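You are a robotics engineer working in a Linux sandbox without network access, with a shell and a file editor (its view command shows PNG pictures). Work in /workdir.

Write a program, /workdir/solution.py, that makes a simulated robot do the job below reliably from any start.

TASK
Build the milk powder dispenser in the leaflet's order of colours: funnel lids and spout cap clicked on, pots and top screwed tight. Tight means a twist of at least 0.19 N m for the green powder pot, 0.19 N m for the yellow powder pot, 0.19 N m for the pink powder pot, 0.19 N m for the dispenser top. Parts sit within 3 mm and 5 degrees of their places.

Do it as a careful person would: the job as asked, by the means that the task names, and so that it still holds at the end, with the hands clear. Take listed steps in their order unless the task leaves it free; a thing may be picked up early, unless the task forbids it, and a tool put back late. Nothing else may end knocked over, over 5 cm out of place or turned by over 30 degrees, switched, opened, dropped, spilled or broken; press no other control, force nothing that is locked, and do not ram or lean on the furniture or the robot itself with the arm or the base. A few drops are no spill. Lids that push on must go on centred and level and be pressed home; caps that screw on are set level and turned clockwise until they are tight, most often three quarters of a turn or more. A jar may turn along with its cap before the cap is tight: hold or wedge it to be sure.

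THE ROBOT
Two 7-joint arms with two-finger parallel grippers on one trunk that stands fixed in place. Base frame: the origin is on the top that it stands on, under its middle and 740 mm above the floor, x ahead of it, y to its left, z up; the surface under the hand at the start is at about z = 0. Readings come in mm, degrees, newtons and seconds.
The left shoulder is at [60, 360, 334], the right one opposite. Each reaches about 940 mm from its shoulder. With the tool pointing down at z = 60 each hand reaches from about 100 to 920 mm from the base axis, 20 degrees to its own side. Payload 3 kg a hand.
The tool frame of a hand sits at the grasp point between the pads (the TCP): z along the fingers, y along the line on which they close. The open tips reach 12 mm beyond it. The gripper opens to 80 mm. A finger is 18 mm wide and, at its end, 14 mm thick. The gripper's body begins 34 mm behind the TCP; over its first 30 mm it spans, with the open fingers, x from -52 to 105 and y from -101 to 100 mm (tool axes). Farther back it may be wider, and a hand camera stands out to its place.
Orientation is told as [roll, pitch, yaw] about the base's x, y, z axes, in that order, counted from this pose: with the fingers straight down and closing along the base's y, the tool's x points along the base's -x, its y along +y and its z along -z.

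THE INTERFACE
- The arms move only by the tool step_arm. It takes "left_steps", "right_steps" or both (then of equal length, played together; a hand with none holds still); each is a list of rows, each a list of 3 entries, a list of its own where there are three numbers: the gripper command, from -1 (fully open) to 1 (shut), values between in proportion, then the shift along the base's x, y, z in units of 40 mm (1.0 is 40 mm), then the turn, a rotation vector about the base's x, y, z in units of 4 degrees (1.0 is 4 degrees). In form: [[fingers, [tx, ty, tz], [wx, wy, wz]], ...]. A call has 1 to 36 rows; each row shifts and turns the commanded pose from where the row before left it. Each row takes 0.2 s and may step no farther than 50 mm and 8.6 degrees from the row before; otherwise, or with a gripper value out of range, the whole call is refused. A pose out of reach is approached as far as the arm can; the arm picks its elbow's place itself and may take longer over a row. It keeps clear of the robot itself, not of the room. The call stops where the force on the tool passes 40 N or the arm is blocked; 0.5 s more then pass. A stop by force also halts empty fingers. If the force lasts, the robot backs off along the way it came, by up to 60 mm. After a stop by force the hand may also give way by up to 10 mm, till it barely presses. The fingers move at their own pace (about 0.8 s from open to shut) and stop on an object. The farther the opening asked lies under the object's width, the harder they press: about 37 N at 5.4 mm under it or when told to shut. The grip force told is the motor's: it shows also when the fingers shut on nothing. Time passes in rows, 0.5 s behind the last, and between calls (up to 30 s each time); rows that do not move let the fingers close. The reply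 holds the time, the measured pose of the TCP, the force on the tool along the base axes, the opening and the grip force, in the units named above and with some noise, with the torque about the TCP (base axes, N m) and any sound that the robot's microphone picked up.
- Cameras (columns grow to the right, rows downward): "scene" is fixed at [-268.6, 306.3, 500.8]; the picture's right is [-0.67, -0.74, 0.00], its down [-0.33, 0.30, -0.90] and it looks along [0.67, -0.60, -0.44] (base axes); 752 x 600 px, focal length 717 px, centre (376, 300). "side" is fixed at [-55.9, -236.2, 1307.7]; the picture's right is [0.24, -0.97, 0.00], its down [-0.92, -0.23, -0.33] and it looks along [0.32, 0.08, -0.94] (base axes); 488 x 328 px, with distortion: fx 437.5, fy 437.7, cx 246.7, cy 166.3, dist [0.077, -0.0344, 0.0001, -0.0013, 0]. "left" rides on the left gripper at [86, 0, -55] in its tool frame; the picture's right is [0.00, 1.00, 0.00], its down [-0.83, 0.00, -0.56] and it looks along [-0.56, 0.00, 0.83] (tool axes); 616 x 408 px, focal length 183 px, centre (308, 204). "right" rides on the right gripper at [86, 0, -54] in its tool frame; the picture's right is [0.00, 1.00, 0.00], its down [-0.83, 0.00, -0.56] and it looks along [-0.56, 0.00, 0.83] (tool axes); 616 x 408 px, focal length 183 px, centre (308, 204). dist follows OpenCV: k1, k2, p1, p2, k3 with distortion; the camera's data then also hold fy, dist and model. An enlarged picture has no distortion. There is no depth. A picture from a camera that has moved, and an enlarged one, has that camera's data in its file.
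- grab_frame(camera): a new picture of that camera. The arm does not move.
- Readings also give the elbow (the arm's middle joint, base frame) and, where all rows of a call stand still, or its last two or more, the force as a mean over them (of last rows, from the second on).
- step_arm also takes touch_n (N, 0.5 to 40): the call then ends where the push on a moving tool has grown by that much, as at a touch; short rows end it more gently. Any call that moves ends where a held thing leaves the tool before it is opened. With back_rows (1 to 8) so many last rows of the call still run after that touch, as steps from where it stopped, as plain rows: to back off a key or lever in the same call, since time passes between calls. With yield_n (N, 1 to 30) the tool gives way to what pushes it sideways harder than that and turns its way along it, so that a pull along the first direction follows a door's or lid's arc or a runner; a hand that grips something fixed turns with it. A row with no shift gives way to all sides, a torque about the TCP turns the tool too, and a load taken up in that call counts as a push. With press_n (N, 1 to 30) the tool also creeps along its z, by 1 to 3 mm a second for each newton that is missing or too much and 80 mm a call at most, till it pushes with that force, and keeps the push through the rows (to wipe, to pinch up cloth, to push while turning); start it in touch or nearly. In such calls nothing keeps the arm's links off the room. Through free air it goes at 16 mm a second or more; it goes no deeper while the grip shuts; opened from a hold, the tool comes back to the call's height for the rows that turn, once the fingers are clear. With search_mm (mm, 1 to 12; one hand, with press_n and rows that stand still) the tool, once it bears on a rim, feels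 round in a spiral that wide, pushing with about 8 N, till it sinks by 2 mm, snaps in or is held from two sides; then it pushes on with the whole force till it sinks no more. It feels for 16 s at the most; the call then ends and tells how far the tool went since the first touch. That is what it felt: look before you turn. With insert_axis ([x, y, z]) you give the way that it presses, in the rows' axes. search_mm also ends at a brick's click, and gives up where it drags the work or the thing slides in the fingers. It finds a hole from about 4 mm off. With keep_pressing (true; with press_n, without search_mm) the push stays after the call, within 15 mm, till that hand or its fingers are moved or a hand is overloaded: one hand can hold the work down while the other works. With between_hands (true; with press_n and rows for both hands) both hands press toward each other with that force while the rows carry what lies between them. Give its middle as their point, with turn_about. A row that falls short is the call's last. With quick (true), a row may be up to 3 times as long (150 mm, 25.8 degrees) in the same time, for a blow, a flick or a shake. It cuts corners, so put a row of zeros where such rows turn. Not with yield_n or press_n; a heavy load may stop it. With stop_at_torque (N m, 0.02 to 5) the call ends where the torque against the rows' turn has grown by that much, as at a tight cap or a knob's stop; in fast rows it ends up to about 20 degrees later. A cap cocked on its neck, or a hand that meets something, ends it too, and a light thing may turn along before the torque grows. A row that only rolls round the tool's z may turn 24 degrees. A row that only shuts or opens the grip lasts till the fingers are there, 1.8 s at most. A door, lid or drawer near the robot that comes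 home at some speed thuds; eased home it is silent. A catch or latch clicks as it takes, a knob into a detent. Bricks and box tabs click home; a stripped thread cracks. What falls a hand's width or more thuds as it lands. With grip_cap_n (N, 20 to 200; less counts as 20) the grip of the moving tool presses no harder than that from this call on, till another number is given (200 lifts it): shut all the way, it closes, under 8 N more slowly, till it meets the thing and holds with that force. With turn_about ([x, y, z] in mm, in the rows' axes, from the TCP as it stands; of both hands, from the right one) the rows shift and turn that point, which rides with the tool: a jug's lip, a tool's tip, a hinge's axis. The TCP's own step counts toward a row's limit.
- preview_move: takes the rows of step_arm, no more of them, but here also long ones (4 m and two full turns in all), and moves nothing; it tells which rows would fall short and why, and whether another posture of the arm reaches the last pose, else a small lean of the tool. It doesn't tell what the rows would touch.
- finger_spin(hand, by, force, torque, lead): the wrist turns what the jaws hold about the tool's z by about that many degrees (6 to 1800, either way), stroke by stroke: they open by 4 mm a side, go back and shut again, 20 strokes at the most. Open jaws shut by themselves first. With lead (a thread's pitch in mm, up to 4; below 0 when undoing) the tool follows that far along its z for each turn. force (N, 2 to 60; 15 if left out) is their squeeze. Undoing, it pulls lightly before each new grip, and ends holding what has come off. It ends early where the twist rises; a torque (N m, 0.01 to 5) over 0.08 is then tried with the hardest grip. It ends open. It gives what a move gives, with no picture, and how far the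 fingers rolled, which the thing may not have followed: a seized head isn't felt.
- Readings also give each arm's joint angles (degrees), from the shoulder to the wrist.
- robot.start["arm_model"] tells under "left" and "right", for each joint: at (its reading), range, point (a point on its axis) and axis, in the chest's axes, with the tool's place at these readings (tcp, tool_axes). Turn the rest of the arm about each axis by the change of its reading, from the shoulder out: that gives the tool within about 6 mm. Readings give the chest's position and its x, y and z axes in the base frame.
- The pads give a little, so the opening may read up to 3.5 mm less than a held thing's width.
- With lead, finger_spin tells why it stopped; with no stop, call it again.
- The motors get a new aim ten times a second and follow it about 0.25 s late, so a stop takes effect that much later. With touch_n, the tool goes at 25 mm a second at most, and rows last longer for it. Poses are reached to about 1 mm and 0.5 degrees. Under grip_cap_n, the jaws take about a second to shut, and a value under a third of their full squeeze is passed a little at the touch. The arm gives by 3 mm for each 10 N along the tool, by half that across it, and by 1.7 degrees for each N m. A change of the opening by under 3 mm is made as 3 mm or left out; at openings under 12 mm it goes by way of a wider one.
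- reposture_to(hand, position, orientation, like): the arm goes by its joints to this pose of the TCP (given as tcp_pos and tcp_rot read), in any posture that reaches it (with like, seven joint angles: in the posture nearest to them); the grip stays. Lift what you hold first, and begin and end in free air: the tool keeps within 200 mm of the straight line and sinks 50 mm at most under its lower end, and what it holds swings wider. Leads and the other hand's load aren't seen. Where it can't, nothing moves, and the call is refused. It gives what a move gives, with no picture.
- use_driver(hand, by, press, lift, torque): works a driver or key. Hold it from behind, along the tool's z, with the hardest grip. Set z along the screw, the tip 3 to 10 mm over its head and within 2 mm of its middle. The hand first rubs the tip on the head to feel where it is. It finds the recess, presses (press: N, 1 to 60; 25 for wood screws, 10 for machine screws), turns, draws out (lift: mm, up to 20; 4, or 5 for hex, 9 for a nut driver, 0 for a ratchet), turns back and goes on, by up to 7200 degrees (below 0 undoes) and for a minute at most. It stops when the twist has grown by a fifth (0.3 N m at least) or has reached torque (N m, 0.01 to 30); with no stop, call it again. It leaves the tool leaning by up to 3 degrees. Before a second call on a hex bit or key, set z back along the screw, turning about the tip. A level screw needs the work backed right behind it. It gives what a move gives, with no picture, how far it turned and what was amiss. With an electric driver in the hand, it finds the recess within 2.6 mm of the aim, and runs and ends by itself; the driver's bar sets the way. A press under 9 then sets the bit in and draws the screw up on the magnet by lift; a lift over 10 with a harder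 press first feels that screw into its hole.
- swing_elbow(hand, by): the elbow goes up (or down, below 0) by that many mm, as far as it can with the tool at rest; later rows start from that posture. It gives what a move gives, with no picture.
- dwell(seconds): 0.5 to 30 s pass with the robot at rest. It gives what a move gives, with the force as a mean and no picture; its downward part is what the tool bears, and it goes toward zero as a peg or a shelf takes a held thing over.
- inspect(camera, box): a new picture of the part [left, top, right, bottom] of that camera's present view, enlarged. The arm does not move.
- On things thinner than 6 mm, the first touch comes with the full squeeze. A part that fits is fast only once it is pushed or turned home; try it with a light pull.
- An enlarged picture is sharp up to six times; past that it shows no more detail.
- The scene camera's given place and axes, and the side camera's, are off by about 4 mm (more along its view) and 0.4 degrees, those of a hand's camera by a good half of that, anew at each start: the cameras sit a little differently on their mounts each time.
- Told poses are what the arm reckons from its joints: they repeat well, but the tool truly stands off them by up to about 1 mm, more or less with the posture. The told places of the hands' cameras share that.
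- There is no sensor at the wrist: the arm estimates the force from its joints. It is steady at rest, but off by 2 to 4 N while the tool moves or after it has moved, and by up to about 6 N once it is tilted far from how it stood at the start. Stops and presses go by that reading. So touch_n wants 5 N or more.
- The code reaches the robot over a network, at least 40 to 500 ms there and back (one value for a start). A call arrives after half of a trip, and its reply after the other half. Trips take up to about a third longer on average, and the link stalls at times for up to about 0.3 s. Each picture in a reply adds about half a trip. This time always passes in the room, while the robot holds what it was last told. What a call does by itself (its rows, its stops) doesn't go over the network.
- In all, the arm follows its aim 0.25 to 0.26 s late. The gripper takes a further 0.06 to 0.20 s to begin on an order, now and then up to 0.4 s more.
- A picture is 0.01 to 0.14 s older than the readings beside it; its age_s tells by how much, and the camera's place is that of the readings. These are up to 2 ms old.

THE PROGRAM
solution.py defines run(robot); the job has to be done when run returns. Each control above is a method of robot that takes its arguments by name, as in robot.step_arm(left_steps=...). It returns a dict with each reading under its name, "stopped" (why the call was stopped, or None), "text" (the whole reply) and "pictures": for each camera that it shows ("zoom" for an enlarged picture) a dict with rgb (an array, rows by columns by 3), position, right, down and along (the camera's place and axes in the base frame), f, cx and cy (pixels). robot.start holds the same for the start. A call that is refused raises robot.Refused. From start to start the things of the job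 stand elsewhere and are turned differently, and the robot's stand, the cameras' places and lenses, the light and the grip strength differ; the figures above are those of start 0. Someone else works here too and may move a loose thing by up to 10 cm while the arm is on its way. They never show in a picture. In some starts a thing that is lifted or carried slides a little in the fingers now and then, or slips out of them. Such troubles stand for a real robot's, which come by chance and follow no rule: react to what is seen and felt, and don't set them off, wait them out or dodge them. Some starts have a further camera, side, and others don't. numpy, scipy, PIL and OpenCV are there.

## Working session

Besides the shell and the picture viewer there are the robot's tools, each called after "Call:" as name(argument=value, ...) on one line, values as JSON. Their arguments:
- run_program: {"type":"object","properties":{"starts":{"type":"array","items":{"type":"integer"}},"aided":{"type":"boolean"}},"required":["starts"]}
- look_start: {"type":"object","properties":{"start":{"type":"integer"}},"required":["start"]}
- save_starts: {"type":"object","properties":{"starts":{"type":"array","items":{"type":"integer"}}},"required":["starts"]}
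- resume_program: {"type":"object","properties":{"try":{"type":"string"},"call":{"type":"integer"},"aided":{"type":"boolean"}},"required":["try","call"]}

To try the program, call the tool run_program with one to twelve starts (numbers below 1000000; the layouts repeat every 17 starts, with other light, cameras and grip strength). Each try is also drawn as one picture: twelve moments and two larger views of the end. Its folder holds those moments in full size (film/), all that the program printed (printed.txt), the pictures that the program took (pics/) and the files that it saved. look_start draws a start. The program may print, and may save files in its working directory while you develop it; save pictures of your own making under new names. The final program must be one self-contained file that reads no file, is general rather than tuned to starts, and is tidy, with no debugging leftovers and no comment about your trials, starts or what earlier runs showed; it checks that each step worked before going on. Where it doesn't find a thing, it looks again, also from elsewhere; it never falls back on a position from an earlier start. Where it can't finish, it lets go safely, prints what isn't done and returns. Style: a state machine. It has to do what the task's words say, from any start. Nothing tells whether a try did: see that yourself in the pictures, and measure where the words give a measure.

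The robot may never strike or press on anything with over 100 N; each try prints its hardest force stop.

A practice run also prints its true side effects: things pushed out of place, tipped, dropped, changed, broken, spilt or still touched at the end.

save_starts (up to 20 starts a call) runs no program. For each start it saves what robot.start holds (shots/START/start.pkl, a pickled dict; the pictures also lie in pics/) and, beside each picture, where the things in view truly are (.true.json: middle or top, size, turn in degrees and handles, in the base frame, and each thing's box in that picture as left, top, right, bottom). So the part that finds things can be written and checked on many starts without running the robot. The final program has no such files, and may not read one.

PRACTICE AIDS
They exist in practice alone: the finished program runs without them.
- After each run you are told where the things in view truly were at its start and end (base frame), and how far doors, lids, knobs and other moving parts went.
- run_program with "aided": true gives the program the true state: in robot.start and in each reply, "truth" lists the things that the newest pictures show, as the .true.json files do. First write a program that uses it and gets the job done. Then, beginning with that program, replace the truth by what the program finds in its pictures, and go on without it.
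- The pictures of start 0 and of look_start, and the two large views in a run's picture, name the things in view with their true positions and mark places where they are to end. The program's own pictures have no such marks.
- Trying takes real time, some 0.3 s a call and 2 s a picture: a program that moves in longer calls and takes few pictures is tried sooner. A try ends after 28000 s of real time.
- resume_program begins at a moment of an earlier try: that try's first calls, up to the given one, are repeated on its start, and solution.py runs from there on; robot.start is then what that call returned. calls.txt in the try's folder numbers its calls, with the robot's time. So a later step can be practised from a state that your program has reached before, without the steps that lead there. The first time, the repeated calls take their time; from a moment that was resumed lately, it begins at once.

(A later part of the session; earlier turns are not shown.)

```bash
cd /workdir && cat src/60_job.py
```

```text
# ----------------------------------------------------------------------- job

TWIST_AIMED = 0.42
EASY_GRASP = 2.0
TRIES = 15
LOOKOUTS = (("right", (400, -330), 0), ("left", (350, 90), 0), ("left", (350, 90), -150), ("right", (400, -330), 120),
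            ("left", (280, 200), 180), ("right", (280, -150), 180), ("right", (350, -400), -90), ("left", (300, 150), 90),
            ("left", (400, -100), -60), ("right", (300, -50), 45))


class Job:
    """The state machine. Each state does one thing, checks it and names the next state."""

    def __init__(self, robot):
        self.rig = Rig(robot)
        self.table = Table()
        self.plan = Planner(self.rig, self.table)
        self.eyes = Eyes(self.rig, self.table)
        self.steps = list(self.table.parts)
        self.uncalibrated = list(self.rig.arms)
        self.arm = self.rig.arms[0]
        self.way = self.cargo = self.spot = self.site = None
        self.shunned = []
        self.retreat = []
        self.thread_left = 0.0
        self.offered = False
        self.rounds, self.troubles, self.misses = Counter(), Counter(), Counter()

    @property
    def done(self):
        """How many steps are done."""
        return next((i for i, step in enumerate(self.steps) if not step.fast), len(self.steps))

    @property
    def part(self):
        """The part that is being worked on."""
        return self.table.whole(self.steps[self.done])

    def run(self):
        state, endings = self.take_stand, iter((self.give_up, self.give_up, self.abandon))
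        while state:
            try:
                state = state()
            except Exception as trouble:
                print(f"{state.__name__}: {trouble}")
                isinstance(trouble, Trouble) or print(__import__("traceback").format_exc())  # dev
                self.troubles[self.done] += 1
                state = self.recover if self.troubles[self.done] <= TRIES else next(endings, None)
        undone = [step.name for step in self.steps if not step.fast]
        undone += [f"{part.name} has fallen" for part in self.table.stack if part.xy is None or part.tipped][-1:]
        print("Not done: " + ", ".join(undone) if undone else "The dispenser is built.")

    # -- shared moves

    def make_way(self, arm, needed):
        """Takes an arm out of a space that is given as balls."""
        if gap_between(arm.all_balls(), needed) < 70:
            scene = self.plan.scene(arm, floor=TRAVEL_FLOOR)
            any(self.rig.travel(scene, away) for away in self.plan.ways_out(arm, needed))

    def go(self, ways):
        """Has the other arm make way, then travels to the start of the first way that there is a route to."""
        for way in ways[:1] + ways[1:40:8]:
            arm, other = way.arm, self.rig.other(way.arm)
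            postures = np.array([*np.linspace(arm.joints, way.path[0], 5)[1:], *way.path[::3]])
            self.make_way(other, np.concatenate(arm.all_balls(postures)))
            if gap_between(arm.all_balls(way.path), other.all_balls()).min() < 10:
                continue
            if self.rig.travel(self.plan.scene(arm, floor=TRAVEL_FLOOR), way.path[0]):
                self.way = way
                return arm
        raise Trouble("there is no free way for the arm")

    def go_empty(self, ways, part):
        """Opens the fingers for this part first."""
        opening = part.gripped_like(ways[0].axes).opening
        ways = [way for way in ways if part.by_ends(way.axes) == part.by_ends(ways[0].axes)]
        for arm in self.rig.arms:
            if any(way.arm is arm for way in ways[:40]) and abs(arm.opening - opening) > 1:
                self.rig.grip(arm, opening)
        self.arm = self.go(ways)

    def reach_down(self, part, pos, axes):
        """Brings the open fingers round a part, by touch for the last stretch."""
        arm = self.arm
        self.rig.move(arm, pos + back_off(axes) * (part.posts()[-1][3] + 20 - pos[2]) / HOVER, axes)
        if self.rig.move(arm, pos, axes, pace=5.0, touch_n=9.0, may_stop=True):
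            raise Trouble(f"the fingers met something over the {part.name}")
        self.rig.settle(arm, pos, axes, within=0.7)

    def shut(self, arm, kind):
        """Shuts the fingers on a part of that kind."""
        self.rig.grip(arm, 0.0, grip_cap_n=kind.squeeze)
        if abs(arm.width - kind.grip_width) > 5:
            raise Trouble(f"the {arm.name} fingers shut to {arm.width} mm, not {kind.grip_width}")

    def attach(self, part, foot, up, like):
        """Notes that the working hand holds a part that lies so."""
        arm = self.arm
        self.table.grip = Grip(part, (foot - arm.pos) @ arm.axes, up @ arm.axes, like)
        arm.load = self.table.grip.balls()

    def take(self, part):
        """Grips a part; the fingers square up one that lies askew between them."""
        axes, up = self.arm.axes, part.up
        if part.tipped:
            up = unit(axes @ (up @ axes * ([0, 1, 0] if part.by_ends(axes) else [1, 0, 1])))
        self.shut(self.arm, part.gripped_like(axes))
        self.attach(part, part.middle - up * part.kind.height / 2, up, part.gripped_like(axes))

    def check_grip(self, fresh=False):
        arm, grip = self.arm, self.table.grip
        if abs(arm.width - grip.like.grip_width) > 5 or not (grip.part.tipped or self.eyes.in_hand(arm, fresh)):
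            grip.doubts += 1
            raise Trouble(f"the {grip.part.name} is not in the fingers as it was")

    def held_foot(self):
        return self.arm.pos + self.arm.axes @ self.table.grip.foot

    def let_go(self):
        grip = self.table.grip
        self.table.place(grip.part, self.held_foot())
        self.arm.load, self.table.grip = NO_LOAD, None
        self.rig.grip(self.arm, grip.like.opening)

    def ease(self):
        """Takes the push off, so that the hand stays put when it opens."""
        self.rig.step(self.arm, rows=5, press_n=2.0)

    def lower(self, depth):
        """Gently down, until it touches. Tells whether it did."""
        return self.rig.step(self.arm, -depth * UP, pace=1.0, touch_n=6.0, may_stop=True)

    def set_down(self):
        """Lowers what is held until it stands on the table, and lets go."""
        part = self.table.held
        height = lambda: self.held_foot()[2] - part.foot
        if height() > 12:
            self.rig.step(self.arm, (10 - height()) * UP, pace=5.0, touch_n=9.0, may_stop=True)
        if not self.lower(max(height(), 0.0) + 6) and part.foot > 0:
            self.lower(part.foot)
        complete = height() > -15
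        self.let_go()
        if not complete:
            self.table.lose(part)
            raise Trouble("the stack has come apart")

    def release_hold(self):
        """The holder opens and goes back the way it came."""
        holder = self.rig.other(self.arm)
        self.rig.grip(holder, 80.0)
        while self.retreat:
            joints = self.retreat.pop()
            try:
                self.rig.move(holder, *holder.tool(joints), pace=12.0)
            except Trouble:
                self.rig.reposture(holder, holder.joints, joints)

    def fittings(self, arm):
        seat = self.table.seat_of(self.part)
        return self.plan.fittings(arm, self.part, seat.xy, seat.foot + self.part.kind.lands)

    def ranked(self, ways):
        """Ways of both arms to handle the next part, best first. A flipped wrist would tilt it on its way."""
        def cost(way):
            flipped = abs(way.path[0, 4]) > 110
            return 0.5 * self.plan.cramp(way.arm, self.part, self.site) + 6 * flipped - way.score
        return sorted(ways, key=cost)

    def shifts(self, part, takers, needed=-np.inf):
        """Ways with more than the needed score to fetch a part for a better spot, which is noted."""
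        for ways in self.plan.any_grasps(part)[:4]:
            if ways[0].score > needed:
                self.spot = self.plan.better_spot(ways[0].arm, part, lean_of(ways[0].axes), takers, self.cargo)
                if self.spot is not None:
                    return ways
        return []

    def shun(self, xy):
        """Has the stack's place chosen anew, and not here."""
        self.shunned, self.site = [*self.shunned[-2:], xy], None

    # -- states that look

    def take_stand(self):
        for arm in self.rig.arms:
            self.rig.step(arm, (LOOKOUT_HEIGHT - arm.pos[2]) * UP, pace=35.0)
        for arm, (_, xy, _) in zip(self.rig.arms, LOOKOUTS):
            self.rig.move(arm, at(xy, LOOKOUT_HEIGHT), tool_axes(0.0), pace=35.0)
        return self.read_leaflet

    def read_leaflet(self):
        for turn in (0.0, 40.0, -80.0):
            for arm in self.rig.arms if turn else ():
                self.rig.step(arm, turn=turn * UP, spin=20.0)
            order = self.eyes.read_leaflet()
            if order:
                self.steps[:8] = [self.table.part(kind, colour) for colour in order for kind in (POT, LID)]
                self.table.stack, self.steps[0].fast = self.steps[:1], True
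                return self.decide
        raise Trouble("the leaflet cannot be read")

    def search(self):
        for looks, (name, xy, yaw) in enumerate(LOOKOUTS):
            ways = self.plan.lookouts(self.rig.arms[name == "left"], xy, yaw)
            if ways:
                self.eyes.scan(self.go(ways))
            for part in self.table.lost():
                if looks > 1 and self.table.covered(part):
                    self.table.place(part, part.last_xy)
            if not self.table.lost():
                return self.decide
        for part in self.table.lost():
            self.table.lose(part)
        raise Trouble("not found: " + ", ".join(part.name for part in self.table.lost()))

    def calibrate(self):
        """Looks at one part from three sides, to learn where the hand's camera truly sits."""
        arm = self.uncalibrated[0]
        marks = [part for part in self.table.parts if part.kind in (POT, LID) and not part.fallen]
        marks.sort(key=lambda part: abs(norm(part.xy - arm.shoulder[:2]) - 480))
        for needed, part in product((8, -np.inf), np.roll(marks, -(self.troubles[self.done] % 3))):
            ways = self.plan.rolls(arm, part)
            if ways and ways[0].score > needed:
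                self.go(ways)
                self.eyes.scan(arm)
                break
        else:
            raise Trouble(f"there is no room to turn the {arm.name} hand over a part")
        if part.xy is None or norm(part.xy - arm.pos[:2]) > 25:
            return self.decide
        sightings = []
        for turn in (0.0, -90.0, -90.0):
            if turn:
                self.rig.step(arm, turn=turn * UP, spin=20.0)
            sightings.append((self.eyes.measure(arm, part, depth=10.0), arm.axes))
        if any(foot is None for foot, _ in sightings) or not self.eyes.calibrate(arm, sightings):
            raise Trouble(f"the looks at the {part.name} disagree")
        self.uncalibrated.remove(arm)
        return self.decide

    def decide(self):
        table = self.table
        self.rounds[self.done] += 1
        if self.rounds[self.done] > 8 * TRIES:
            raise Trouble("the work does not get on")
        if table.leaflet is None:
            return self.take_stand
        if table.lost():
            return self.search
        if self.uncalibrated:
            return self.calibrate
        if table.held and (table.held.tipped or table.grip.doubts > 1):
            return self.turn_over if table.held.inverted and not self.offered else self.stand_up
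        if table.held:
            return self.carry if self.spot is None else self.put_down
        if any(part.tipped for part in table.parts):
            return self.approach_tipped
        table.resolve()
        if self.done == len(self.steps):
            return self.finish
        if self.site is None or norm(table.stack[0].xy - self.site) > 25:
            return self.choose_site
        return self.regrip if self.part in table.stack else self.approach

    # -- states that fetch

    def choose_site(self):
        """Picks where the stack shall stand, and goes to fetch it if that is elsewhere."""
        top, plan = self.table.stack[-1], self.plan
        self.site = self.spot = plan.site([self.table.whole(step) for step in self.steps], self.shunned)
        if norm(self.site - top.xy) < 25:
            return self.decide
        options = [plan.grasps(arm, top, lean=lean) for lean in (0.0, *LEANS) for arm in self.rig.arms
                   if plan.grasps(arm, top, self.site, lean)]
        ways = max(filter(None, options), default=[], key=lambda ways: ways[0].score - 0.6 * abs(lean_of(ways[0].axes)))
        if not ways:
            self.shun(self.site)
            raise Trouble(f"no hand can take the {top.name} to the chosen place")
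        self.cargo = top
        self.go_empty(ways, top)
        return self.grasp

    def approach(self):
        """Goes over the next part. One that no hand can take straight to the stack is first set elsewhere."""
        part = self.part
        self.cargo, self.spot = part, None
        takers = [arm for arm in self.rig.arms if self.fittings(arm)]
        if not takers:
            self.shun(self.table.stack[0].xy)
            raise Trouble(f"no hand can fit the {part.name} where the stack stands")
        ways = self.ranked(way for arm in takers for way in self.plan.grasps(arm, part))
        if not ways or ways[0].score < EASY_GRASP:
            ways = self.shifts(part, takers, ways[0].score + 6 if ways else -np.inf) or ways
        if not ways:
            return self.make_room
        self.go_empty(ways, part)
        return self.grasp

    def make_room(self):
        """Goes to set aside the nearest thing that keeps the hands from the wanted part."""
        for part in self.plan.obstacles(self.cargo):
            ways = self.shifts(part, self.rig.arms)
            if ways:
                self.cargo = part
                self.shun(part.xy)
                self.go_empty(ways, part)
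                return self.grasp
        self.shun(self.table.stack[0].xy)
        self.table.lose(self.cargo)
        raise Trouble(f"no hand can take the {self.cargo.name} where it is")

    def grasp(self):
        arm, part, axes = self.arm, self.cargo, self.way.axes
        planned, up, tipped = part.xy, part.up, part.tipped
        self.eyes.scan(arm)
        if self.table.lost() or norm(part.xy - planned) > 12:
            return self.decide
        if not self.eyes.locate(arm, part):
            self.table.place(part, None)
            raise Trouble(f"the {part.name} is not where it was")
        if part.up @ up < 0.95 or part.tipped != tipped:
            raise Trouble(f"the {part.name} lies otherwise than it seemed")
        pos = part.grip_point(axes)
        if self.plan.scene(arm, self.table.pile(part)).hand_gap(pos, axes) < -2:
            raise Trouble(f"there is less room round the {part.name} than it seemed")
        self.reach_down(part, pos, axes)
        self.take(part)
        self.table.vacated.append(part.xy)
        self.check_grip(fresh=True)
        self.rig.step(arm, back_off(axes), pace=12.0)
        return self.decide

    def put_down(self):
        arm, part = self.arm, self.table.held
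        ways = self.plan.grasps(arm, part, self.spot, nearest_lean(self.table.grip.lean))
        if not ways:
            self.spot = self.plan.spare_spot(arm)
            return self.put_down
        self.go(ways)
        self.check_grip()
        axes = self.way.axes
        self.rig.move(arm, at(self.spot, part.foot + 11) - axes @ self.table.grip.foot, axes, pace=12.0)
        self.set_down()
        self.rig.step(arm, back_off(arm.axes))
        return self.decide

    def carry(self):
        """Takes the part next to the stack; if it cannot be fitted there, back to the table."""
        ways = self.fittings(self.arm)
        if not ways:
            self.spot = self.plan.spare_spot(self.arm)
            return self.put_down
        self.go(ways)
        return self.set_on

    # -- states that right a part that has tipped over

    def approach_tipped(self):
        self.offered = False
        for self.cargo in sorted((part for part in self.table.parts if part.tipped), key=lambda part: -part.rise):
            ways = [way for arm in self.rig.arms for way in self.plan.pickups(arm, self.cargo)]
            if ways:
                self.go_empty(sorted(ways, key=lambda way: -way.score), self.cargo)
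                return self.grasp
        return self.make_room

    def stand_up(self):
        """Sets a part down by touch. With a leaning hand, one that lay on its side comes onto its foot."""
        arm, part = self.arm, self.table.held
        self.go(self.plan.uprightings(arm))
        pos, axes = arm.tool(self.way.path[-1])
        if not self.rig.move(arm, pos + back_off(axes) / 6, axes, pace=5.0, touch_n=9.0, may_stop=True):
            if not self.rig.move(arm, pos, axes, pace=2.0, touch_n=6.0, may_stop=True):
                self.lower(4.0)
        self.let_go()
        self.table.lose(part)
        self.rig.step(arm, back_off(axes), pace=8.0)
        return self.decide

    def turn_over(self):
        """Passes an upside-down part to the other hand, which takes it by its top."""
        giver, taker, part, rig = self.arm, self.rig.other(self.arm), self.table.held, self.rig
        self.offered = True
        rig.grip(taker, part.kind.opening)
        self.go(self.plan.handovers(giver))
        self.check_grip()
        scene = self.plan.scene(taker, floor=TRAVEL_FLOOR)
        way = next((way for way in self.plan.takings(giver, giver.joints)[:12:4] if rig.travel(scene, way.path[0])), None)
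        if way is None:
            raise Trouble(f"the other hand cannot reach the {part.name}")
        self.retreat.append(taker.joints)
        rig.move(taker, *taker.tool(way.path[-1]), pace=5.0, touch_n=12.0)
        self.shut(taker, part.kind)
        foot, up = self.held_foot(), giver.axes @ self.table.grip.up
        self.retreat.clear()
        self.let_go()
        self.arm, part.up, part.rise = taker, UP, 0.0
        self.attach(part, foot, up, part.kind)
        rig.step(giver, -STANDOFF * giver.axes[:, 2], pace=12.0)
        self.spot = self.plan.spare_spot(taker)
        return self.put_down

    # -- states that fit

    def set_on(self):
        """Sets the part on the stack. After a miss it aims a little to one side."""
        arm, part = self.arm, self.part
        seat = self.table.seat_of(part)
        planned = seat.xy
        self.check_grip()
        if not self.eyes.locate(arm, seat) or norm(seat.xy - planned) > 12:
            self.table.place(seat, None)
            self.eyes.scan(arm)
            raise Trouble("the stack is not where it was")
        lands = seat.foot + part.kind.lands
        aside = 1.5 * (self.misses[part] > 1) * rot_z(137.0 * self.misses[part])[:, 0]
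        pos, axes = self.table.grip.tool_pose(at(seat.xy, lands) + aside, self.way.axes)
        self.rig.move(arm, pos + (self.table.stack[-1].top + 8 - lands) * UP, axes, pace=12.0)
        self.rig.settle(arm, pos + 9 * UP, axes)
        self.rig.sounds.clear()
        self.lower(14.0)
        above = self.held_foot()[2] - lands
        self.eyes.note("landed", part, above + part.kind.lands)  # dev
        if above > 3.0:
            self.misses[part] += 1
            raise Trouble(f"the {part.name} sits {above:.1f} mm too high")
        if not part.kind.screws:
            return self.click
        self.table.mount(part)
        self.thread_left = part.kind.lands - part.kind.seats
        return self.screw

    def click(self):
        arm, part = self.arm, self.part
        for force in (14.0, 30.0, 30.0):
            if not self.rig.heard("snap", "click"):
                self.rig.step(arm, rows=8, press_n=force, may_stop=True)
        self.ease()
        self.eyes.note("pressed", part, self.held_foot()[2] - self.table.seat_of(part).foot, self.rig.sounds)  # dev
        if not self.rig.heard("snap", "click"):
            self.misses[part] += 1
            raise Trouble(f"the {part.name} did not click")
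        self.table.mount(part)
        self.steps[self.done].fast = True
        self.let_go()
        self.table.resolve()
        return self.withdraw

    def screw(self):
        """Clockwise strokes under a push run the thread down; once it is home, the stack turns along."""
        arm, part = self.arm, self.part
        for _ in range(6):
            if not self.table.held:
                self.rig.step(arm, turn=STROKE * UP, spin=20.0)
                self.take(part)
            height = arm.pos[2]
            self.rig.step(arm, turn=-STROKE * UP, press_n=12.0 if self.thread_left > 2 else 24.0)
            self.ease()
            sunk = height - arm.pos[2]
            self.thread_left -= max(sunk, 0.0)
            self.eyes.note("stroke", part, sunk, self.rig.sounds)  # dev
            self.let_go()
            slid = part.foot + part.kind.grip_height + max(self.thread_left, 0.0) - arm.pos[2]
            if slid > 0.7:
                self.rig.step(arm, slid * UP)
            if self.thread_left < (3.5 if sunk < 0.6 else 2.0 if sunk < 1.5 else -0.5):
                return self.tighten
        raise Trouble(f"the {part.name} does not run down its thread")

    def bring_holder(self):
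        """Rolls the turning hand aside and brings the other one near. Gives the lift of the stack and its way."""
        arm, holder, rolled = self.arm, self.rig.other(self.arm), 0.0
        if holder.opening < 80:
            self.rig.grip(holder, 80.0)
        for roll, lift, way in islice(self.plan.holds(arm, arm.joints, self.part), 5):
            if roll != rolled:
                self.rig.step(arm, turn=(roll - rolled) * UP, spin=20.0)
                rolled = roll
            if self.rig.travel(self.plan.scene(holder, floor=TRAVEL_FLOOR), way.path[0]):
                self.eyes.note("hold", roll, lift, way.score, way.path[0])  # dev
                return lift, way
        self.misses[self.part] += 1
        raise Trouble("the other hand cannot reach the lid")

    def tighten(self):
        """The other hand holds the lid below and feels the twist; a low stack is lifted for it."""
        arm, holder, part, rig = self.arm, self.rig.other(self.arm), self.part, self.rig
        lift, way = self.bring_holder()
        self.take(part)
        if lift:
            self.check_grip(fresh=True)
            rig.step(arm, lift * UP, pace=10.0)
            self.check_grip()
        pos = self.held_foot() - HOLD_BELOW * UP
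        for back in (STANDOFF, 0.0):
            self.retreat.append(holder.joints)
            rig.move(holder, pos - back * way.axes[:, 2], way.axes, pace=10.0)
        rig.settle(holder, pos, way.axes, within=0.7)
        self.shut(holder, POT)
        self.shut(arm, part.kind)
        rest, twist = holder.moment[2], 0.0
        for _ in range(int(TWIST_ROOM / 2)):
            rig.step(arm, turn=-2 * UP)
            twist = rest - holder.moment[2]
            self.eyes.note("twist", twist)  # dev
            if twist >= TWIST_AIMED:
                part.fast = True
                break
        self.eyes.note("twisted", part, holder.width, holder.force, arm.force, rig.sounds)  # dev
        self.release_hold()
        if lift:
            self.set_down()
        else:
            self.let_go()
        if not part.fast:
            raise Trouble(f"the {part.name} took a twist of only {twist:.2f} N m")
        return self.withdraw

    def regrip(self):
        """Goes back to a part that is on its thread but not yet tight, in a way that lets the other hand hold."""
        part = self.part
        ways = self.ranked(way for arm in self.rig.arms for way in self.fittings(arm)[:60:10])
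        ways = list(islice((way for way in ways if any(self.plan.holds(way.arm, way.path[-1], part))), 2))
        if not ways or self.misses[part] >= 3:
            self.misses[part] = 0
            self.shun(part.xy)
            raise Trouble("both hands cannot work on the stack where it stands")
        self.go_empty(ways, part)
        if not self.eyes.locate(self.arm, part):
            self.table.place(part, None)
            raise Trouble("the stack is not where it was")
        self.reach_down(part, at(part.xy, part.foot + part.kind.grip_height), self.way.axes)
        self.take(part)
        self.check_grip()
        self.thread_left = self.held_foot()[2] - part.foot
        return self.screw

    def withdraw(self):
        top = self.table.stack[-1]
        self.rig.step(self.arm, HOVER * UP)
        if not self.eyes.locate(self.arm, top):
            self.table.lose(top)
            raise Trouble("the stack does not stand as it should")
        return self.decide

    # -- states that end or mend

    def come_clear(self):
        """Brings both hands back to free air. A loose part stays in the hand if it is still there."""
        arm, table = self.arm, self.table
        if self.retreat:
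            self.release_hold()
        if table.held and (arm.opening > 0 or arm.width < table.grip.like.grip_width - 9):
            table.lose(table.held)
            arm.load, table.grip = NO_LOAD, None
        if table.held in table.stack and not table.held.tipped:
            self.set_down()
        if not table.held and arm.opening < 40:
            self.rig.grip(arm, 80.0)
        low = table.leaflet and self.plan.scene(arm, floor=TRAVEL_FLOOR).hand_gap(arm.pos, arm.axes) < 0
        if low and arm.axes[2, 2] < -0.4 and self.rig.step(arm, back_off(arm.axes), pace=12.0, may_stop=True):
            self.rig.step(arm, HOVER * UP, pace=12.0)

    def recover(self):
        self.come_clear()
        return self.decide

    def finish(self):
        """Takes both hands well away from the stack."""
        for top, arm in product(self.table.stack[-1:], self.rig.arms):
            if top.xy is not None:
                self.make_way(arm, balls((at(top.xy, 0), at(top.xy, top.top), 80.0)))

    def give_up(self):
        self.come_clear()
        if self.table.held:
            self.stand_up()
        return self.finish

    def abandon(self):
        """Sets what is held down right where it is."""
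        if self.table.held:
            self.rig.step(self.arm, (16 - self.arm.pos[2]) * UP, pace=5.0, touch_n=7.0, may_stop=True)
            self.let_go()
            self.rig.step(self.arm, -HOVER * self.arm.axes[:, 2], pace=12.0)
        return self.finish


def run(robot):
    Job(robot).run()
```

```bash
cd /workdir && cat src/00_head.py src/10_arm.py src/15_parts.py
```

```text
"""Builds the milk powder dispenser with two arms. Units: mm, degrees, N, N m."""
from collections import Counter
from dataclasses import dataclass, field, replace
from itertools import islice, product

import cv2
import numpy as np
from scipy.optimize import minimize
from scipy.spatial.transform import Rotation

UP = np.array([0.0, 0.0, 1.0])


class Trouble(Exception):
    """A step did not work; the job looks at the table again and retries."""


class Refusal(Trouble):
    """The robot refused a call, and nothing moved."""


# ------------------------------------------------------------------ geometry

def _turn(angle, i, j):
    a = np.radians(np.asarray(angle, float))
    m = np.zeros(a.shape + (3, 3))
    m[..., 3 - i - j, 3 - i - j] = 1
    m[..., i, i] = m[..., j, j] = np.cos(a)
    m[..., j, i] = np.sin(a)
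    m[..., i, j] = -np.sin(a)
    return m


def rot_x(angle):
    return _turn(angle, 1, 2)


def rot_y(angle):
    return _turn(angle, 2, 0)


def rot_z(angle):
    return _turn(angle, 0, 1)


def rot_vec(vector):
    return Rotation.from_rotvec(np.array(vector, float), degrees=True).as_matrix()


def vec_of(matrix):
    return Rotation.from_matrix(np.array(matrix)).as_rotvec(degrees=True)


def angles_of(matrix):
    """Roll, pitch and yaw."""
    yaw = np.degrees(np.arctan2(matrix[1, 0], matrix[0, 0]))
    rest = rot_z(-yaw) @ matrix
    return np.r_[np.degrees(np.arctan2([-rest[1, 2], -rest[2, 0]], [rest[1, 1], rest[0, 0]])), yaw]


def wrap(angle):
    return (np.asarray(angle) + 180.0) % 360.0 - 180.0


def norm(vector):
    return np.linalg.norm(vector, axis=-1)


def unit(vector):
    return vector / np.maximum(norm(vector), 1e-9)[..., None]


def at(xy, z):
    return np.array([xy[0], xy[1], z], float)


def grid_of(*ranges):
    """One row for each way to pick a value from each range."""
    return np.stack(np.meshgrid(*ranges), -1).reshape(-1, len(ranges))


TOOL_DOWN = np.diag([-1.0, 1.0, -1.0])


def tool_axes(yaw, lean=0.0):
    """Fingers down; a positive lean lowers the camera's side, 90 is level with the camera below."""
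    return rot_z(yaw) @ TOOL_DOWN @ rot_y(-np.asarray(lean, float))


def lean_of(axes):
    return np.degrees(np.arctan2(-axes[2, 0], -axes[2, 2]))


def balls(*capsules):
    """Rows of x, y, z, radius that fill capsules given as (end, end, radius)."""
    rows = []
    for a, b, radius in capsules:
        count = int(np.ceil(norm(np.subtract(b, a)) / (0.9 * radius))) + 1
        rows += [[*point, radius] for point in np.linspace(a, b, count)]
    return np.array(rows, float).reshape(-1, 4)


def gap_between(a, b):
    """Least gap between each set of balls in a and the balls in b."""
    ca, cb = a[..., :3], b[..., :3]
    square = (ca * ca).sum(-1)[..., :, None] + (cb * cb).sum(-1)[..., None, :] - 2 * ca @ np.swapaxes(cb, -1, -2)
    return (np.sqrt(np.maximum(square, 0)) - a[..., :, None, 3] - b[..., None, :, 3]).min((-1, -2))


# ---------------------------------------------------------------------- arms

LINK_TABLE = ((0, 0, 0), (0, 0, -90), (0, 316, 90), (82.5, 0, 90), (-82.5, 384, -90), (0, 0, 90), (88, 0, 90))
TOOL_LENGTH = 207.0
JOINT_SIGN = np.array([1, 1, 1, -1, 1, -1, 1])
JOINT_ZERO = np.array([0, 0, 0, 0, 0, 180.0, 180.0])
JOINT_LEVER = np.radians([600, 700, 450, 550, 280, 260, 115])

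FOOT = ((0, balls(((0, 0, -310), (0, 0, -230), 76), ((0, 0, -200), (0, 0, -100), 61),
                  ((-95, 35, -300), (-95, -35, -300), 62), ((-60, 0, -270), (-60, 0, -270), 72),
                  ((0, 78, -324), (-90, 78, -324), 26), ((0, -78, -324), (-90, -78, -324), 26))),
        (1, balls(((0, -70, 0), (0, 0, 0), 60), ((0, -50, -40), (0, 0, -120), 58))))
UPPER_ARM = ((2, balls(((0, 0, 70), (0, 0, 70), 60), ((0, -50, 45), (0, -120, 0), 58), ((0, -160, 0), (0, -200, 0), 58))),
             (3, balls(((0, 0, -75), (82, 55, 0), 57), ((82, 0, 0), (82, 0, 0), 57))))
FOREARM = ((4, balls(((0, 0, 55), (-82, 75, 0), 57))),
           (5, balls(((0, 0, -260), (0, 0, -215), 56), ((0, 35, -185), (0, 72, -135), 42),
                     ((0, 82, -105), (0, 88, -45), 38))))
WRIST = ((5, balls(((0, 45, 0), (0, 85, 0), 50))),
         (6, balls(((0, 0, -3), (44, 0, 0), 50), ((88, 40, 0), (88, -80, 0), 46))))
PALM = balls(((13, -91, -44), (13, 91, -44), 10), ((-13, -91, -44), (-13, 91, -44), 10),
             ((0, -74, -72), (0, 74, -72), 31),
             ((14, 87, -62), (16, 85, -92), 16), ((-14, 87, -62), (-16, 85, -92), 16),
             ((14, -87, -62), (16, -85, -92), 16), ((-14, -87, -62), (-16, -85, -92), 16),
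             ((-40, 7, -53), (-40, 7, -72), 14), ((-40, -7, -53), (-40, -7, -72), 14),
             ((92, 0, -62), (92, 0, -62), 21), ((40, 0, -92), (70, 0, -77), 12),
             ((18, -65, -126), (-18, -65, -126), 25), ((0, 60, -112), (0, 88, -108), 19))
FINGER = np.array([[0, 7, 4, 9.5], [0, 9, -8, 10.5], [0, 16, -24, 13]], float)
MAST = balls(((0, 0, 0), (0, 0, 30), 57), ((-10, 0, 110), (-175, 0, 880), 26), ((-190, 0, 930), (-170, 0, 1000), 110),
             ((-100, 0, 102), (-20, 0, 102), 36), ((0, 14, 100), (62, 14, 100), 17), ((0, -14, 100), (62, -14, 100), 17))
STAND_RADIUS, STAND_HEIGHT = 102.0, 150.0
NO_LOAD = np.zeros((0, 4))


def placed(local, pos, axes):
    """Balls given in a frame, in the base frame."""
    centres = pos[..., None, :] + local[:, :3] @ np.swapaxes(axes, -1, -2)
    return np.concatenate([centres, np.broadcast_to(local[:, 3:], centres.shape[:-1] + (1,))], -1)


class Arm:
    """Kinematics, shape and last readings of one arm. The left one mirrors the right one."""

    def __init__(self, name, start):
        model = start["arm_model"][name]
        self.name = name
        self.mirror = np.array([1.0, -1.0 if name == "left" else 1.0, 1.0])
        self.shoulder = np.array(model["point"][0]) + np.array(start["chest position"])
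        self.low, self.high = np.array(model["range"]).T
        self.opening = 80.0
        self.load = NO_LOAD
        self.read(start)

    def read(self, reply):
        get = lambda key: np.array(reply[f"{self.name}_{key}"], float)
        self.pos, self.joints = get("tcp_pos"), get("joint angles")
        self.axes = Rotation.from_euler("xyz", get("tcp_rot"), degrees=True).as_matrix() @ TOOL_DOWN
        self.force, self.moment, self.width = get("wrist_force"), get("moment"), float(get("grip_width"))

    def frames(self, joints):
        q = np.asarray(joints, float) * JOINT_SIGN + JOINT_ZERO
        axes = np.broadcast_to(np.diag(self.mirror), q.shape[:-1] + (3, 3))
        pos = np.broadcast_to(self.shoulder, q.shape[:-1] + (3,))
        chain = [(pos, axes)]
        for i, (a, d, twist) in enumerate(LINK_TABLE):
            pos = pos + a * axes[..., 0]
            axes = axes @ rot_x(twist) @ rot_z(q[..., i])
            pos = pos + d * axes[..., 2]
            chain.append((pos, axes))
        return chain + [(pos + TOOL_LENGTH * axes[..., 2], axes * self.mirror)]

    def tool(self, joints):
        return self.frames(joints)[-1]

    def slack(self, joints):
        """Degrees left to the nearest joint end."""
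        return np.minimum(joints - self.low, self.high - joints).min(-1)

    def postures(self, pos, axes, step=6.0, slack=3.0):
        """Joint angles that reach one tool pose, sampled along the last joint."""
        last = np.arange(self.low[6] + slack + 1, self.high[6] - slack, step)
        axes = self.mirror[:, None] * axes * self.mirror
        wrist_axes = axes @ rot_z(-last - 180) @ rot_x(-90)
        back = TOOL_LENGTH * axes[:, 2] + 88 * wrist_axes[..., 0] - (pos - self.shoulder) * self.mirror
        upper, fore = complex(-82.5, -316), complex(-82.5, 384)
        found = []
        with np.errstate(invalid="ignore"):
            bend = np.arccos((abs(upper) ** 2 + abs(fore) ** 2 - (back * back).sum(-1)) / (2 * abs(upper) * abs(fore)))
            heading = np.angle(fore) - bend
            reach = abs(upper) * np.exp(1j * heading) - fore
            q4 = wrap(np.degrees(np.angle(upper) - heading))
            local = np.einsum("nji,nj->ni", wrist_axes, back)
            roll = np.degrees(np.arcsin(local[:, 2] / reach.real))
            for q5 in (roll, wrap(180 - roll)):
                q6 = np.degrees(np.arctan2(reach.imag, reach.real * np.cos(np.radians(q5)))
                                - np.arctan2(local[:, 1], local[:, 0]))
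                lower = rot_x(90) @ rot_z(q4) @ rot_x(-90) @ rot_z(q5) @ rot_x(90) @ rot_z(q6)
                m = wrist_axes @ np.swapaxes(lower, -1, -2)
                q1 = np.degrees(np.arctan2(m[:, 1, 2], m[:, 0, 2]))
                q2 = np.degrees(np.arccos(np.clip(m[:, 2, 2], -1, 1)))
                q3 = np.degrees(np.arctan2(m[:, 2, 1], -m[:, 2, 0]))
                j6 = wrap(107 - q6) + 73
                found.append(np.stack([q1, q2, q3, -q4, q5, j6, last], -1))
                found.append(np.stack([wrap(q1 + 180), -q2, wrap(q3 + 180), -q4, q5, j6, last], -1))
            found = np.concatenate(found)
            return found[self.slack(found) >= slack]

    def jacobian(self, joints):
        """The tool's pose, and how each joint shifts it and turns it (a radian counts as 200 mm)."""
        chain = self.frames(joints)
        pos, axes = chain[-1]
        spin = np.stack([a[..., 2] for _, a in chain[1:8]], -2) * JOINT_SIGN[:, None] * self.mirror[1]
        lever = pos[..., None, :] - np.stack([p for p, _ in chain[1:8]], -2)
        return pos, axes, np.concatenate([np.cross(spin, lever), 200 * spin], -1)

    def agility(self, joints):
        """The tool's motion to a radian of the joints, in the direction where it is least."""
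        return np.linalg.svd(self.jacobian(joints)[2], compute_uv=False)[..., -1]

    def follow(self, joints, shift=(0, 0, 0), turn=(0, 0, 0)):
        """Postures along a straight move, with the least joint motion as the robot picks them."""
        joints = np.array(joints, float)
        pos0, axes0 = self.tool(joints)
        count = int(np.ceil(max(np.max(norm(shift)) / 12, norm(turn) / 8, 1)))
        path = [joints]
        for part in np.arange(1, count + 1) / count:
            for _ in range(2):
                pos, axes, jacobian = self.jacobian(joints)
                twist = np.radians(vec_of(rot_vec(part * np.array(turn)) @ axes0 @ np.swapaxes(axes, -1, -2)))
                error = np.concatenate([pos0 + part * np.array(shift) - pos, 200 * twist], -1)
                square = np.swapaxes(jacobian, -1, -2) @ jacobian + 4 * np.eye(6)
                joints = joints + np.degrees(jacobian @ np.linalg.solve(square, error[..., None]))[..., 0]
            path.append(joints)
        return np.stack(path, -2)

    def hand_balls(self, pos, axes, opening=None, load=None):
        """Palm first, then the fingers, then what they hold."""
        finger = FINGER + [0, (self.width if opening is None else opening) / 2, 0, 0]
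        local = [PALM * [*self.mirror, 1], finger, finger * [1, -1, 1, 1], self.load if load is None else load]
        return placed(np.vstack(local), pos, axes)

    def link_balls(self, joints):
        """Balls of the foot, the upper arm, the forearm and the wrist, and the tool's pose."""
        chain = self.frames(joints)
        groups = [np.concatenate([placed(local, *chain[i]) for i, local in group], -2)
                  for group in (FOOT, UPPER_ARM, FOREARM, WRIST)]
        return groups, chain[-1]

    def all_balls(self, joints=None, opening=None):
        groups, tool = self.link_balls(self.joints if joints is None else joints)
        return np.concatenate(groups + [self.hand_balls(*tool, opening)], -2)


# --------------------------------------------------------------------- parts

@dataclass(frozen=True)
class Kind:
    """A round part. Heights count from its foot; lands and seats from the foot of the part it goes on.

    Tipped over, it is gripped at its band. The profile lists radius, height and whether that corner shows as a line."""
    name: str
    radius: float
    height: float
    grip_height: float
    grip_width: float
    opening: float
    lands: float
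    seats: float
    band: float
    screws: bool
    profile: tuple

    @property
    def size(self):
        return max(self.radius, self.height / 2)

    @property
    def squeeze(self):
        """The most that the fingers may press; a lid goes oval in a hard grip."""
        return 24.0 if self.name == LID.name else 200.0

    @property
    def rights_itself(self):
        """The tilt from which it falls back onto its foot."""
        return min(32.0, 0.67 * np.degrees(np.arctan2(self.radius, self.height / 2)))

    def grip_level(self, lean):
        """A leaning hand grips higher, as the corners of its pads hang lower."""
        return self.grip_height + (4 if self.name == LID.name else 10) * abs(np.sin(np.radians(lean)))

    def depth(self, up):
        """How far it reaches below its middle when its axis points that way."""
        radius, height, _ = np.array(self.profile).T
        return (radius * norm(up[..., None, :2]) + (self.height / 2 - height) * up[..., 2:]).max(-1)


POT = Kind("powder pot", 29.0, 52.0, 36.0, 57.0, 80.0, 13.4, 8.0, 22.0, True,
           ((0, 0, 0), (26.5, 0, 1), (29, 0, 1), (29.1, 16.4, 1), (28.7, 46.3, 1), (25.6, 46.3, 1), (24.7, 52, 1),
            (0, 52, 0)))
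LID = Kind("funnel lid", 29.0, 24.0, 30.5, 18.5, 44.0, 47.0, 46.0, 3.5, False,
           ((0, 0, 0), (26.5, 0, 1), (29, 0, 1), (29, 7, 1), (25.7, 8.5, 0), (25.5, 13.5, 0), (24.2, 15.1, 1),
            (9.8, 17.2, 1), (9.8, 23, 0), (7.9, 24, 1), (0, 24, 0)))
CAP = Kind("spout cap", 13.5, 12.0, 14.5, 26.0, 50.0, 20.0, 17.5, 6.0, False,
           ((0, 0, 0), (11, 0, 1), (13.85, 0, 1), (13.55, 10.8, 0), (12.5, 12, 1), (0, 12, 0)))
TOP = Kind("dispenser top", 29.0, 28.0, 24.0, 57.0, 80.0, 13.4, 8.0, 9.0, True,
           ((0, 0, 0), (26.5, 0, 1), (29, 0, 1), (29.1, 20, 1), (27.7, 23, 0), (25, 26.6, 0), (21.8, 27.6, 0),
            (15, 28, 0), (0, 28, 0)))
HUES = {"blue": -119.0, "green": 135.0, "yellow": 80.0, "pink": 15.0}


@dataclass(eq=False)
class Part:
    """Foot and top are its levels when upright. Fast tells that it is clicked on or screwed tight.

    One that has fallen may lie in any way until it is seen to stand: its axis points up, and it rests at its rise.
    Members of the stack that have fallen together count as one part."""
    kind: Kind
    colour: str
    xy: np.ndarray = None
    foot: float = 0.0
    fast: bool = False
    fallen: bool = False
    up: np.ndarray = field(default_factory=UP.copy)
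    rise: float = 0.0
    last_xy: np.ndarray = None
    glimpses: tuple = ()
    members: tuple = ()

    @property
    def name(self):
        if len(self.members) > 1:
            return "pile up to the " + self.members[-1].name
        return self.kind.name if self.colour == "white" else f"{self.colour} {self.kind.name}"

    @property
    def top(self):
        return self.foot + self.kind.height

    @property
    def middle(self):
        return at(self.xy, self.foot + self.rise + self.kind.depth(self.up))

    @property
    def tipped(self):
        """Whether it does not stand upright on the table or on the stack."""
        return self.up[2] < 0.98 or self.rise > 0

    @property
    def inverted(self):
        return self.up[2] < -0.5

    @property
    def all_members(self):
        return self.members or (self,)

    def breaks(self):
        """The lower and upper pieces that a fallen pile may have come apart in, as its lids are only clicked on."""
        members = self.members
        return [[joined(members[:i]), joined(members[i:])] for i in range(1, len(members)) if members[i].kind is LID]

    def agrees(self, other):
        """Whether two sightings show the same thing in the same pose."""
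        return self.members == other.members and norm(self.middle - other.middle) < 16 and self.up @ other.up > 0.9

    def by_ends(self, axes):
        """Whether fingers in these axes close along its axis."""
        return abs(self.up @ axes[:, 1]) > 0.7

    def gripped_like(self, axes):
        """A tipped lid is taken by its rim, not by its spout, and a tipped pile by its body."""
        if self.by_ends(axes):
            return replace(self.kind, grip_width=self.kind.height, opening=self.kind.height + 22)
        if self.tipped and len(self.members) > 1:
            return POT
        return replace(LID, grip_width=54.0, opening=80.0) if self.tipped and self.kind is LID else self.kind

    def grip_point(self, axes):
        """Where a tool in these axes takes it."""
        if not self.tipped:
            return at(self.xy, self.foot + self.kind.grip_level(lean_of(axes)))
        if self.by_ends(axes):
            return self.middle - 0.95 * self.kind.radius * axes[:, 2]
        level = min(self.kind.band, POT.band) if self.inverted else self.kind.band
        band = self.middle + (level - self.kind.height / 2) * self.up
        return at(band, self.rise + 16.5) if self.kind is CAP else band + 8 * unit(UP - axes[2, 1] * axes[:, 1])

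    def posts(self):
        """Upright cylinders that enclose the part, where it is or was last: x, y, radius, top."""
        if self.xy is None:
            return [] if self.last_xy is None else [[*self.last_xy, self.kind.radius, self.top]]
        if self.tipped:
            count = int(np.ceil(self.kind.height / POT.height))
            length = self.kind.height / count
            radius = np.hypot(self.kind.radius, length / 2 * norm(self.up[:2]))
            top = self.middle[2] + self.kind.depth(-self.up)
            return [[*(self.xy + (i - (count - 1) / 2) * length * self.up[:2]), radius, top] for i in range(count)]
        if self.kind is LID:
            return [[*self.xy, 29.0, self.foot + 9], [*self.xy, 25.0, self.foot + 16], [*self.xy, 11.0, self.top]]
        return [[*self.xy, self.kind.radius, self.top]]


def joined(members):
    """One fallen part for members of the stack: it goes on like the lowest and is gripped like the highest."""
    low, high = members[0], members[-1]
    if low is high:
        return Part(low.kind, low.colour, fallen=True, last_xy=low.last_xy, members=(low,))
    profile = []
    for i, part in enumerate(members):
        covered = min((above.foot for above in members[i + 1:]), default=np.inf)
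        profile += [(radius, part.foot + level - low.foot, sharp)
                    for radius, level, sharp in part.kind.profile[2 * (i > 0):] if part.foot + level < covered]
    height = high.top - low.foot
    kind = replace(high.kind, radius=POT.radius, height=height, grip_height=high.foot + high.kind.grip_height - low.foot,
                   lands=low.kind.lands, seats=low.kind.seats, band=max(height - 30, LID.band), screws=False,
                   profile=tuple(profile))
    colour = [part.colour for part in members if part.colour != "white"][-1]
    return Part(kind, colour, fallen=True, last_xy=low.last_xy, members=tuple(members))


@dataclass
class Grip:
    """How a part sits in the hand: its foot and its upward axis in the tool frame, and what it is gripped like."""
    part: Part
    foot: np.ndarray
    up: np.ndarray
    like: Kind = None
    doubts: int = 0

    @property
    def lean(self):
        """The lean of the hand at which the part is upright."""
        return np.degrees(np.arctan2(-self.up[0], -self.up[2])) if abs(self.up[1]) < 0.7 else 0.0

    def balls(self):
        """The part and all that hangs under it."""
        part = self.part
        size = min(12.0, part.top / 2 + 1)
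        side = np.eye(3)[int(abs(self.up[1]) < 0.7)]
        across = np.array([np.cross(side, self.up), side])
        ring = rot_z(np.arange(0, 360, 45))[:, :2, 0] @ across * ((POT if part.foot else part.kind).radius - size + 1)
        levels = np.linspace(size - 1, part.top - size + 1, int(part.top / 30) + 1) - part.foot
        return np.array([[*(self.foot + level * self.up + point), size] for level in levels for point in ring])

    def tool_pose(self, foot, axes):
        """The pose nearest to the given axes that sets the part upright with its foot there."""
        up = axes @ self.up
        swing = np.cross(up, UP)
        axes = rot_vec(unit(swing) * np.degrees(np.arctan2(norm(swing), up @ UP))) @ axes
        return foot - axes @ self.foot, axes


class Table:
    """What is known of the things on the table."""

    def __init__(self):
        self.parts = [Part(kind, colour) for colour in HUES for kind in (POT, LID)]
        self.parts += [Part(CAP, "white"), Part(TOP, "white")]
        self.stack = []
        self.vacated = []
        self.grip = None
        self.leaflet = None

    @property
    def held(self):
        return self.grip and self.grip.part

    def part(self, kind, colour):
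        return next(p for p in self.parts if p.kind is kind and p.colour == colour)

    def loose(self):
        return [p for p in self.parts if p not in self.stack and p is not self.held]

    def lost(self):
        return [p for p in self.parts if p.xy is None and p is not self.held]

    def pile(self, part):
        """What stands on one axis with this part."""
        return self.stack if part in self.stack else [part]

    def place(self, part, point):
        """Notes where a part stands, and with it all of its pile; None if that is not known."""
        for member in self.pile(part):
            if point is None:
                member.xy, member.up, member.rise = None, UP, 0.0
            else:
                member.xy = member.last_xy = np.array(point[:2], float)
                member.glimpses = ()

    def whole(self, member):
        """The part that this one counts as."""
        return next(p for p in self.parts if member in p.all_members)

    def _exchange(self, old, new, stacked):
        self.parts = [p for p in self.parts if p not in old] + new
        if old[0] in self.stack:
            self.stack = new[:stacked]

    def _members(self):
        return [member for part in self.stack for member in part.all_members]

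    def lose(self, part):
        """Notes that a part has fallen, and with it all of its pile."""
        self.place(part, None)
        if len(self.pile(part)) > 1:
            self._exchange(self.stack, [joined(self._members())], 1)
        elif part in self.parts:
            part.fallen = True

    def split(self, part, pieces):
        """Notes that a fallen pile has come apart."""
        pieces[1].members[0].fast = False
        self._exchange([part], pieces, 1)

    def resolve(self):
        """Counts the members of a standing stack one by one again."""
        base, members = self.stack[0], self._members()
        if members != self.stack and base.xy is not None and not base.tipped:
            self._exchange(self.stack, members, len(members))
            self.place(members[0], base.xy)

    def covered(self, part):
        """Whether a fallen thing lies where a missing part was last seen."""
        posts = [post for p in self.parts if p.fallen and p.xy is not None for post in p.posts()]
        return part.last_xy is not None and not part.members and any(norm(part.last_xy - p[:2]) < p[2] for p in posts)

    def seat_of(self, part):
        """The part of the stack that this one goes on."""
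        kind = POT if part.all_members[0].kind is LID else LID
        return next(p for p in reversed(self.stack) if p.kind is kind and p is not part)

    def mount(self, part):
        seat = self.seat_of(part)
        part.xy, part.foot = seat.xy, seat.foot + part.kind.seats
        self.stack.append(part)

    def posts(self, without=()):
        shown = [p for p in self.parts if p not in self.pile(self.held) and p not in without]
        return np.array([post for p in shown for post in p.posts()], float).reshape(-1, 4)
```

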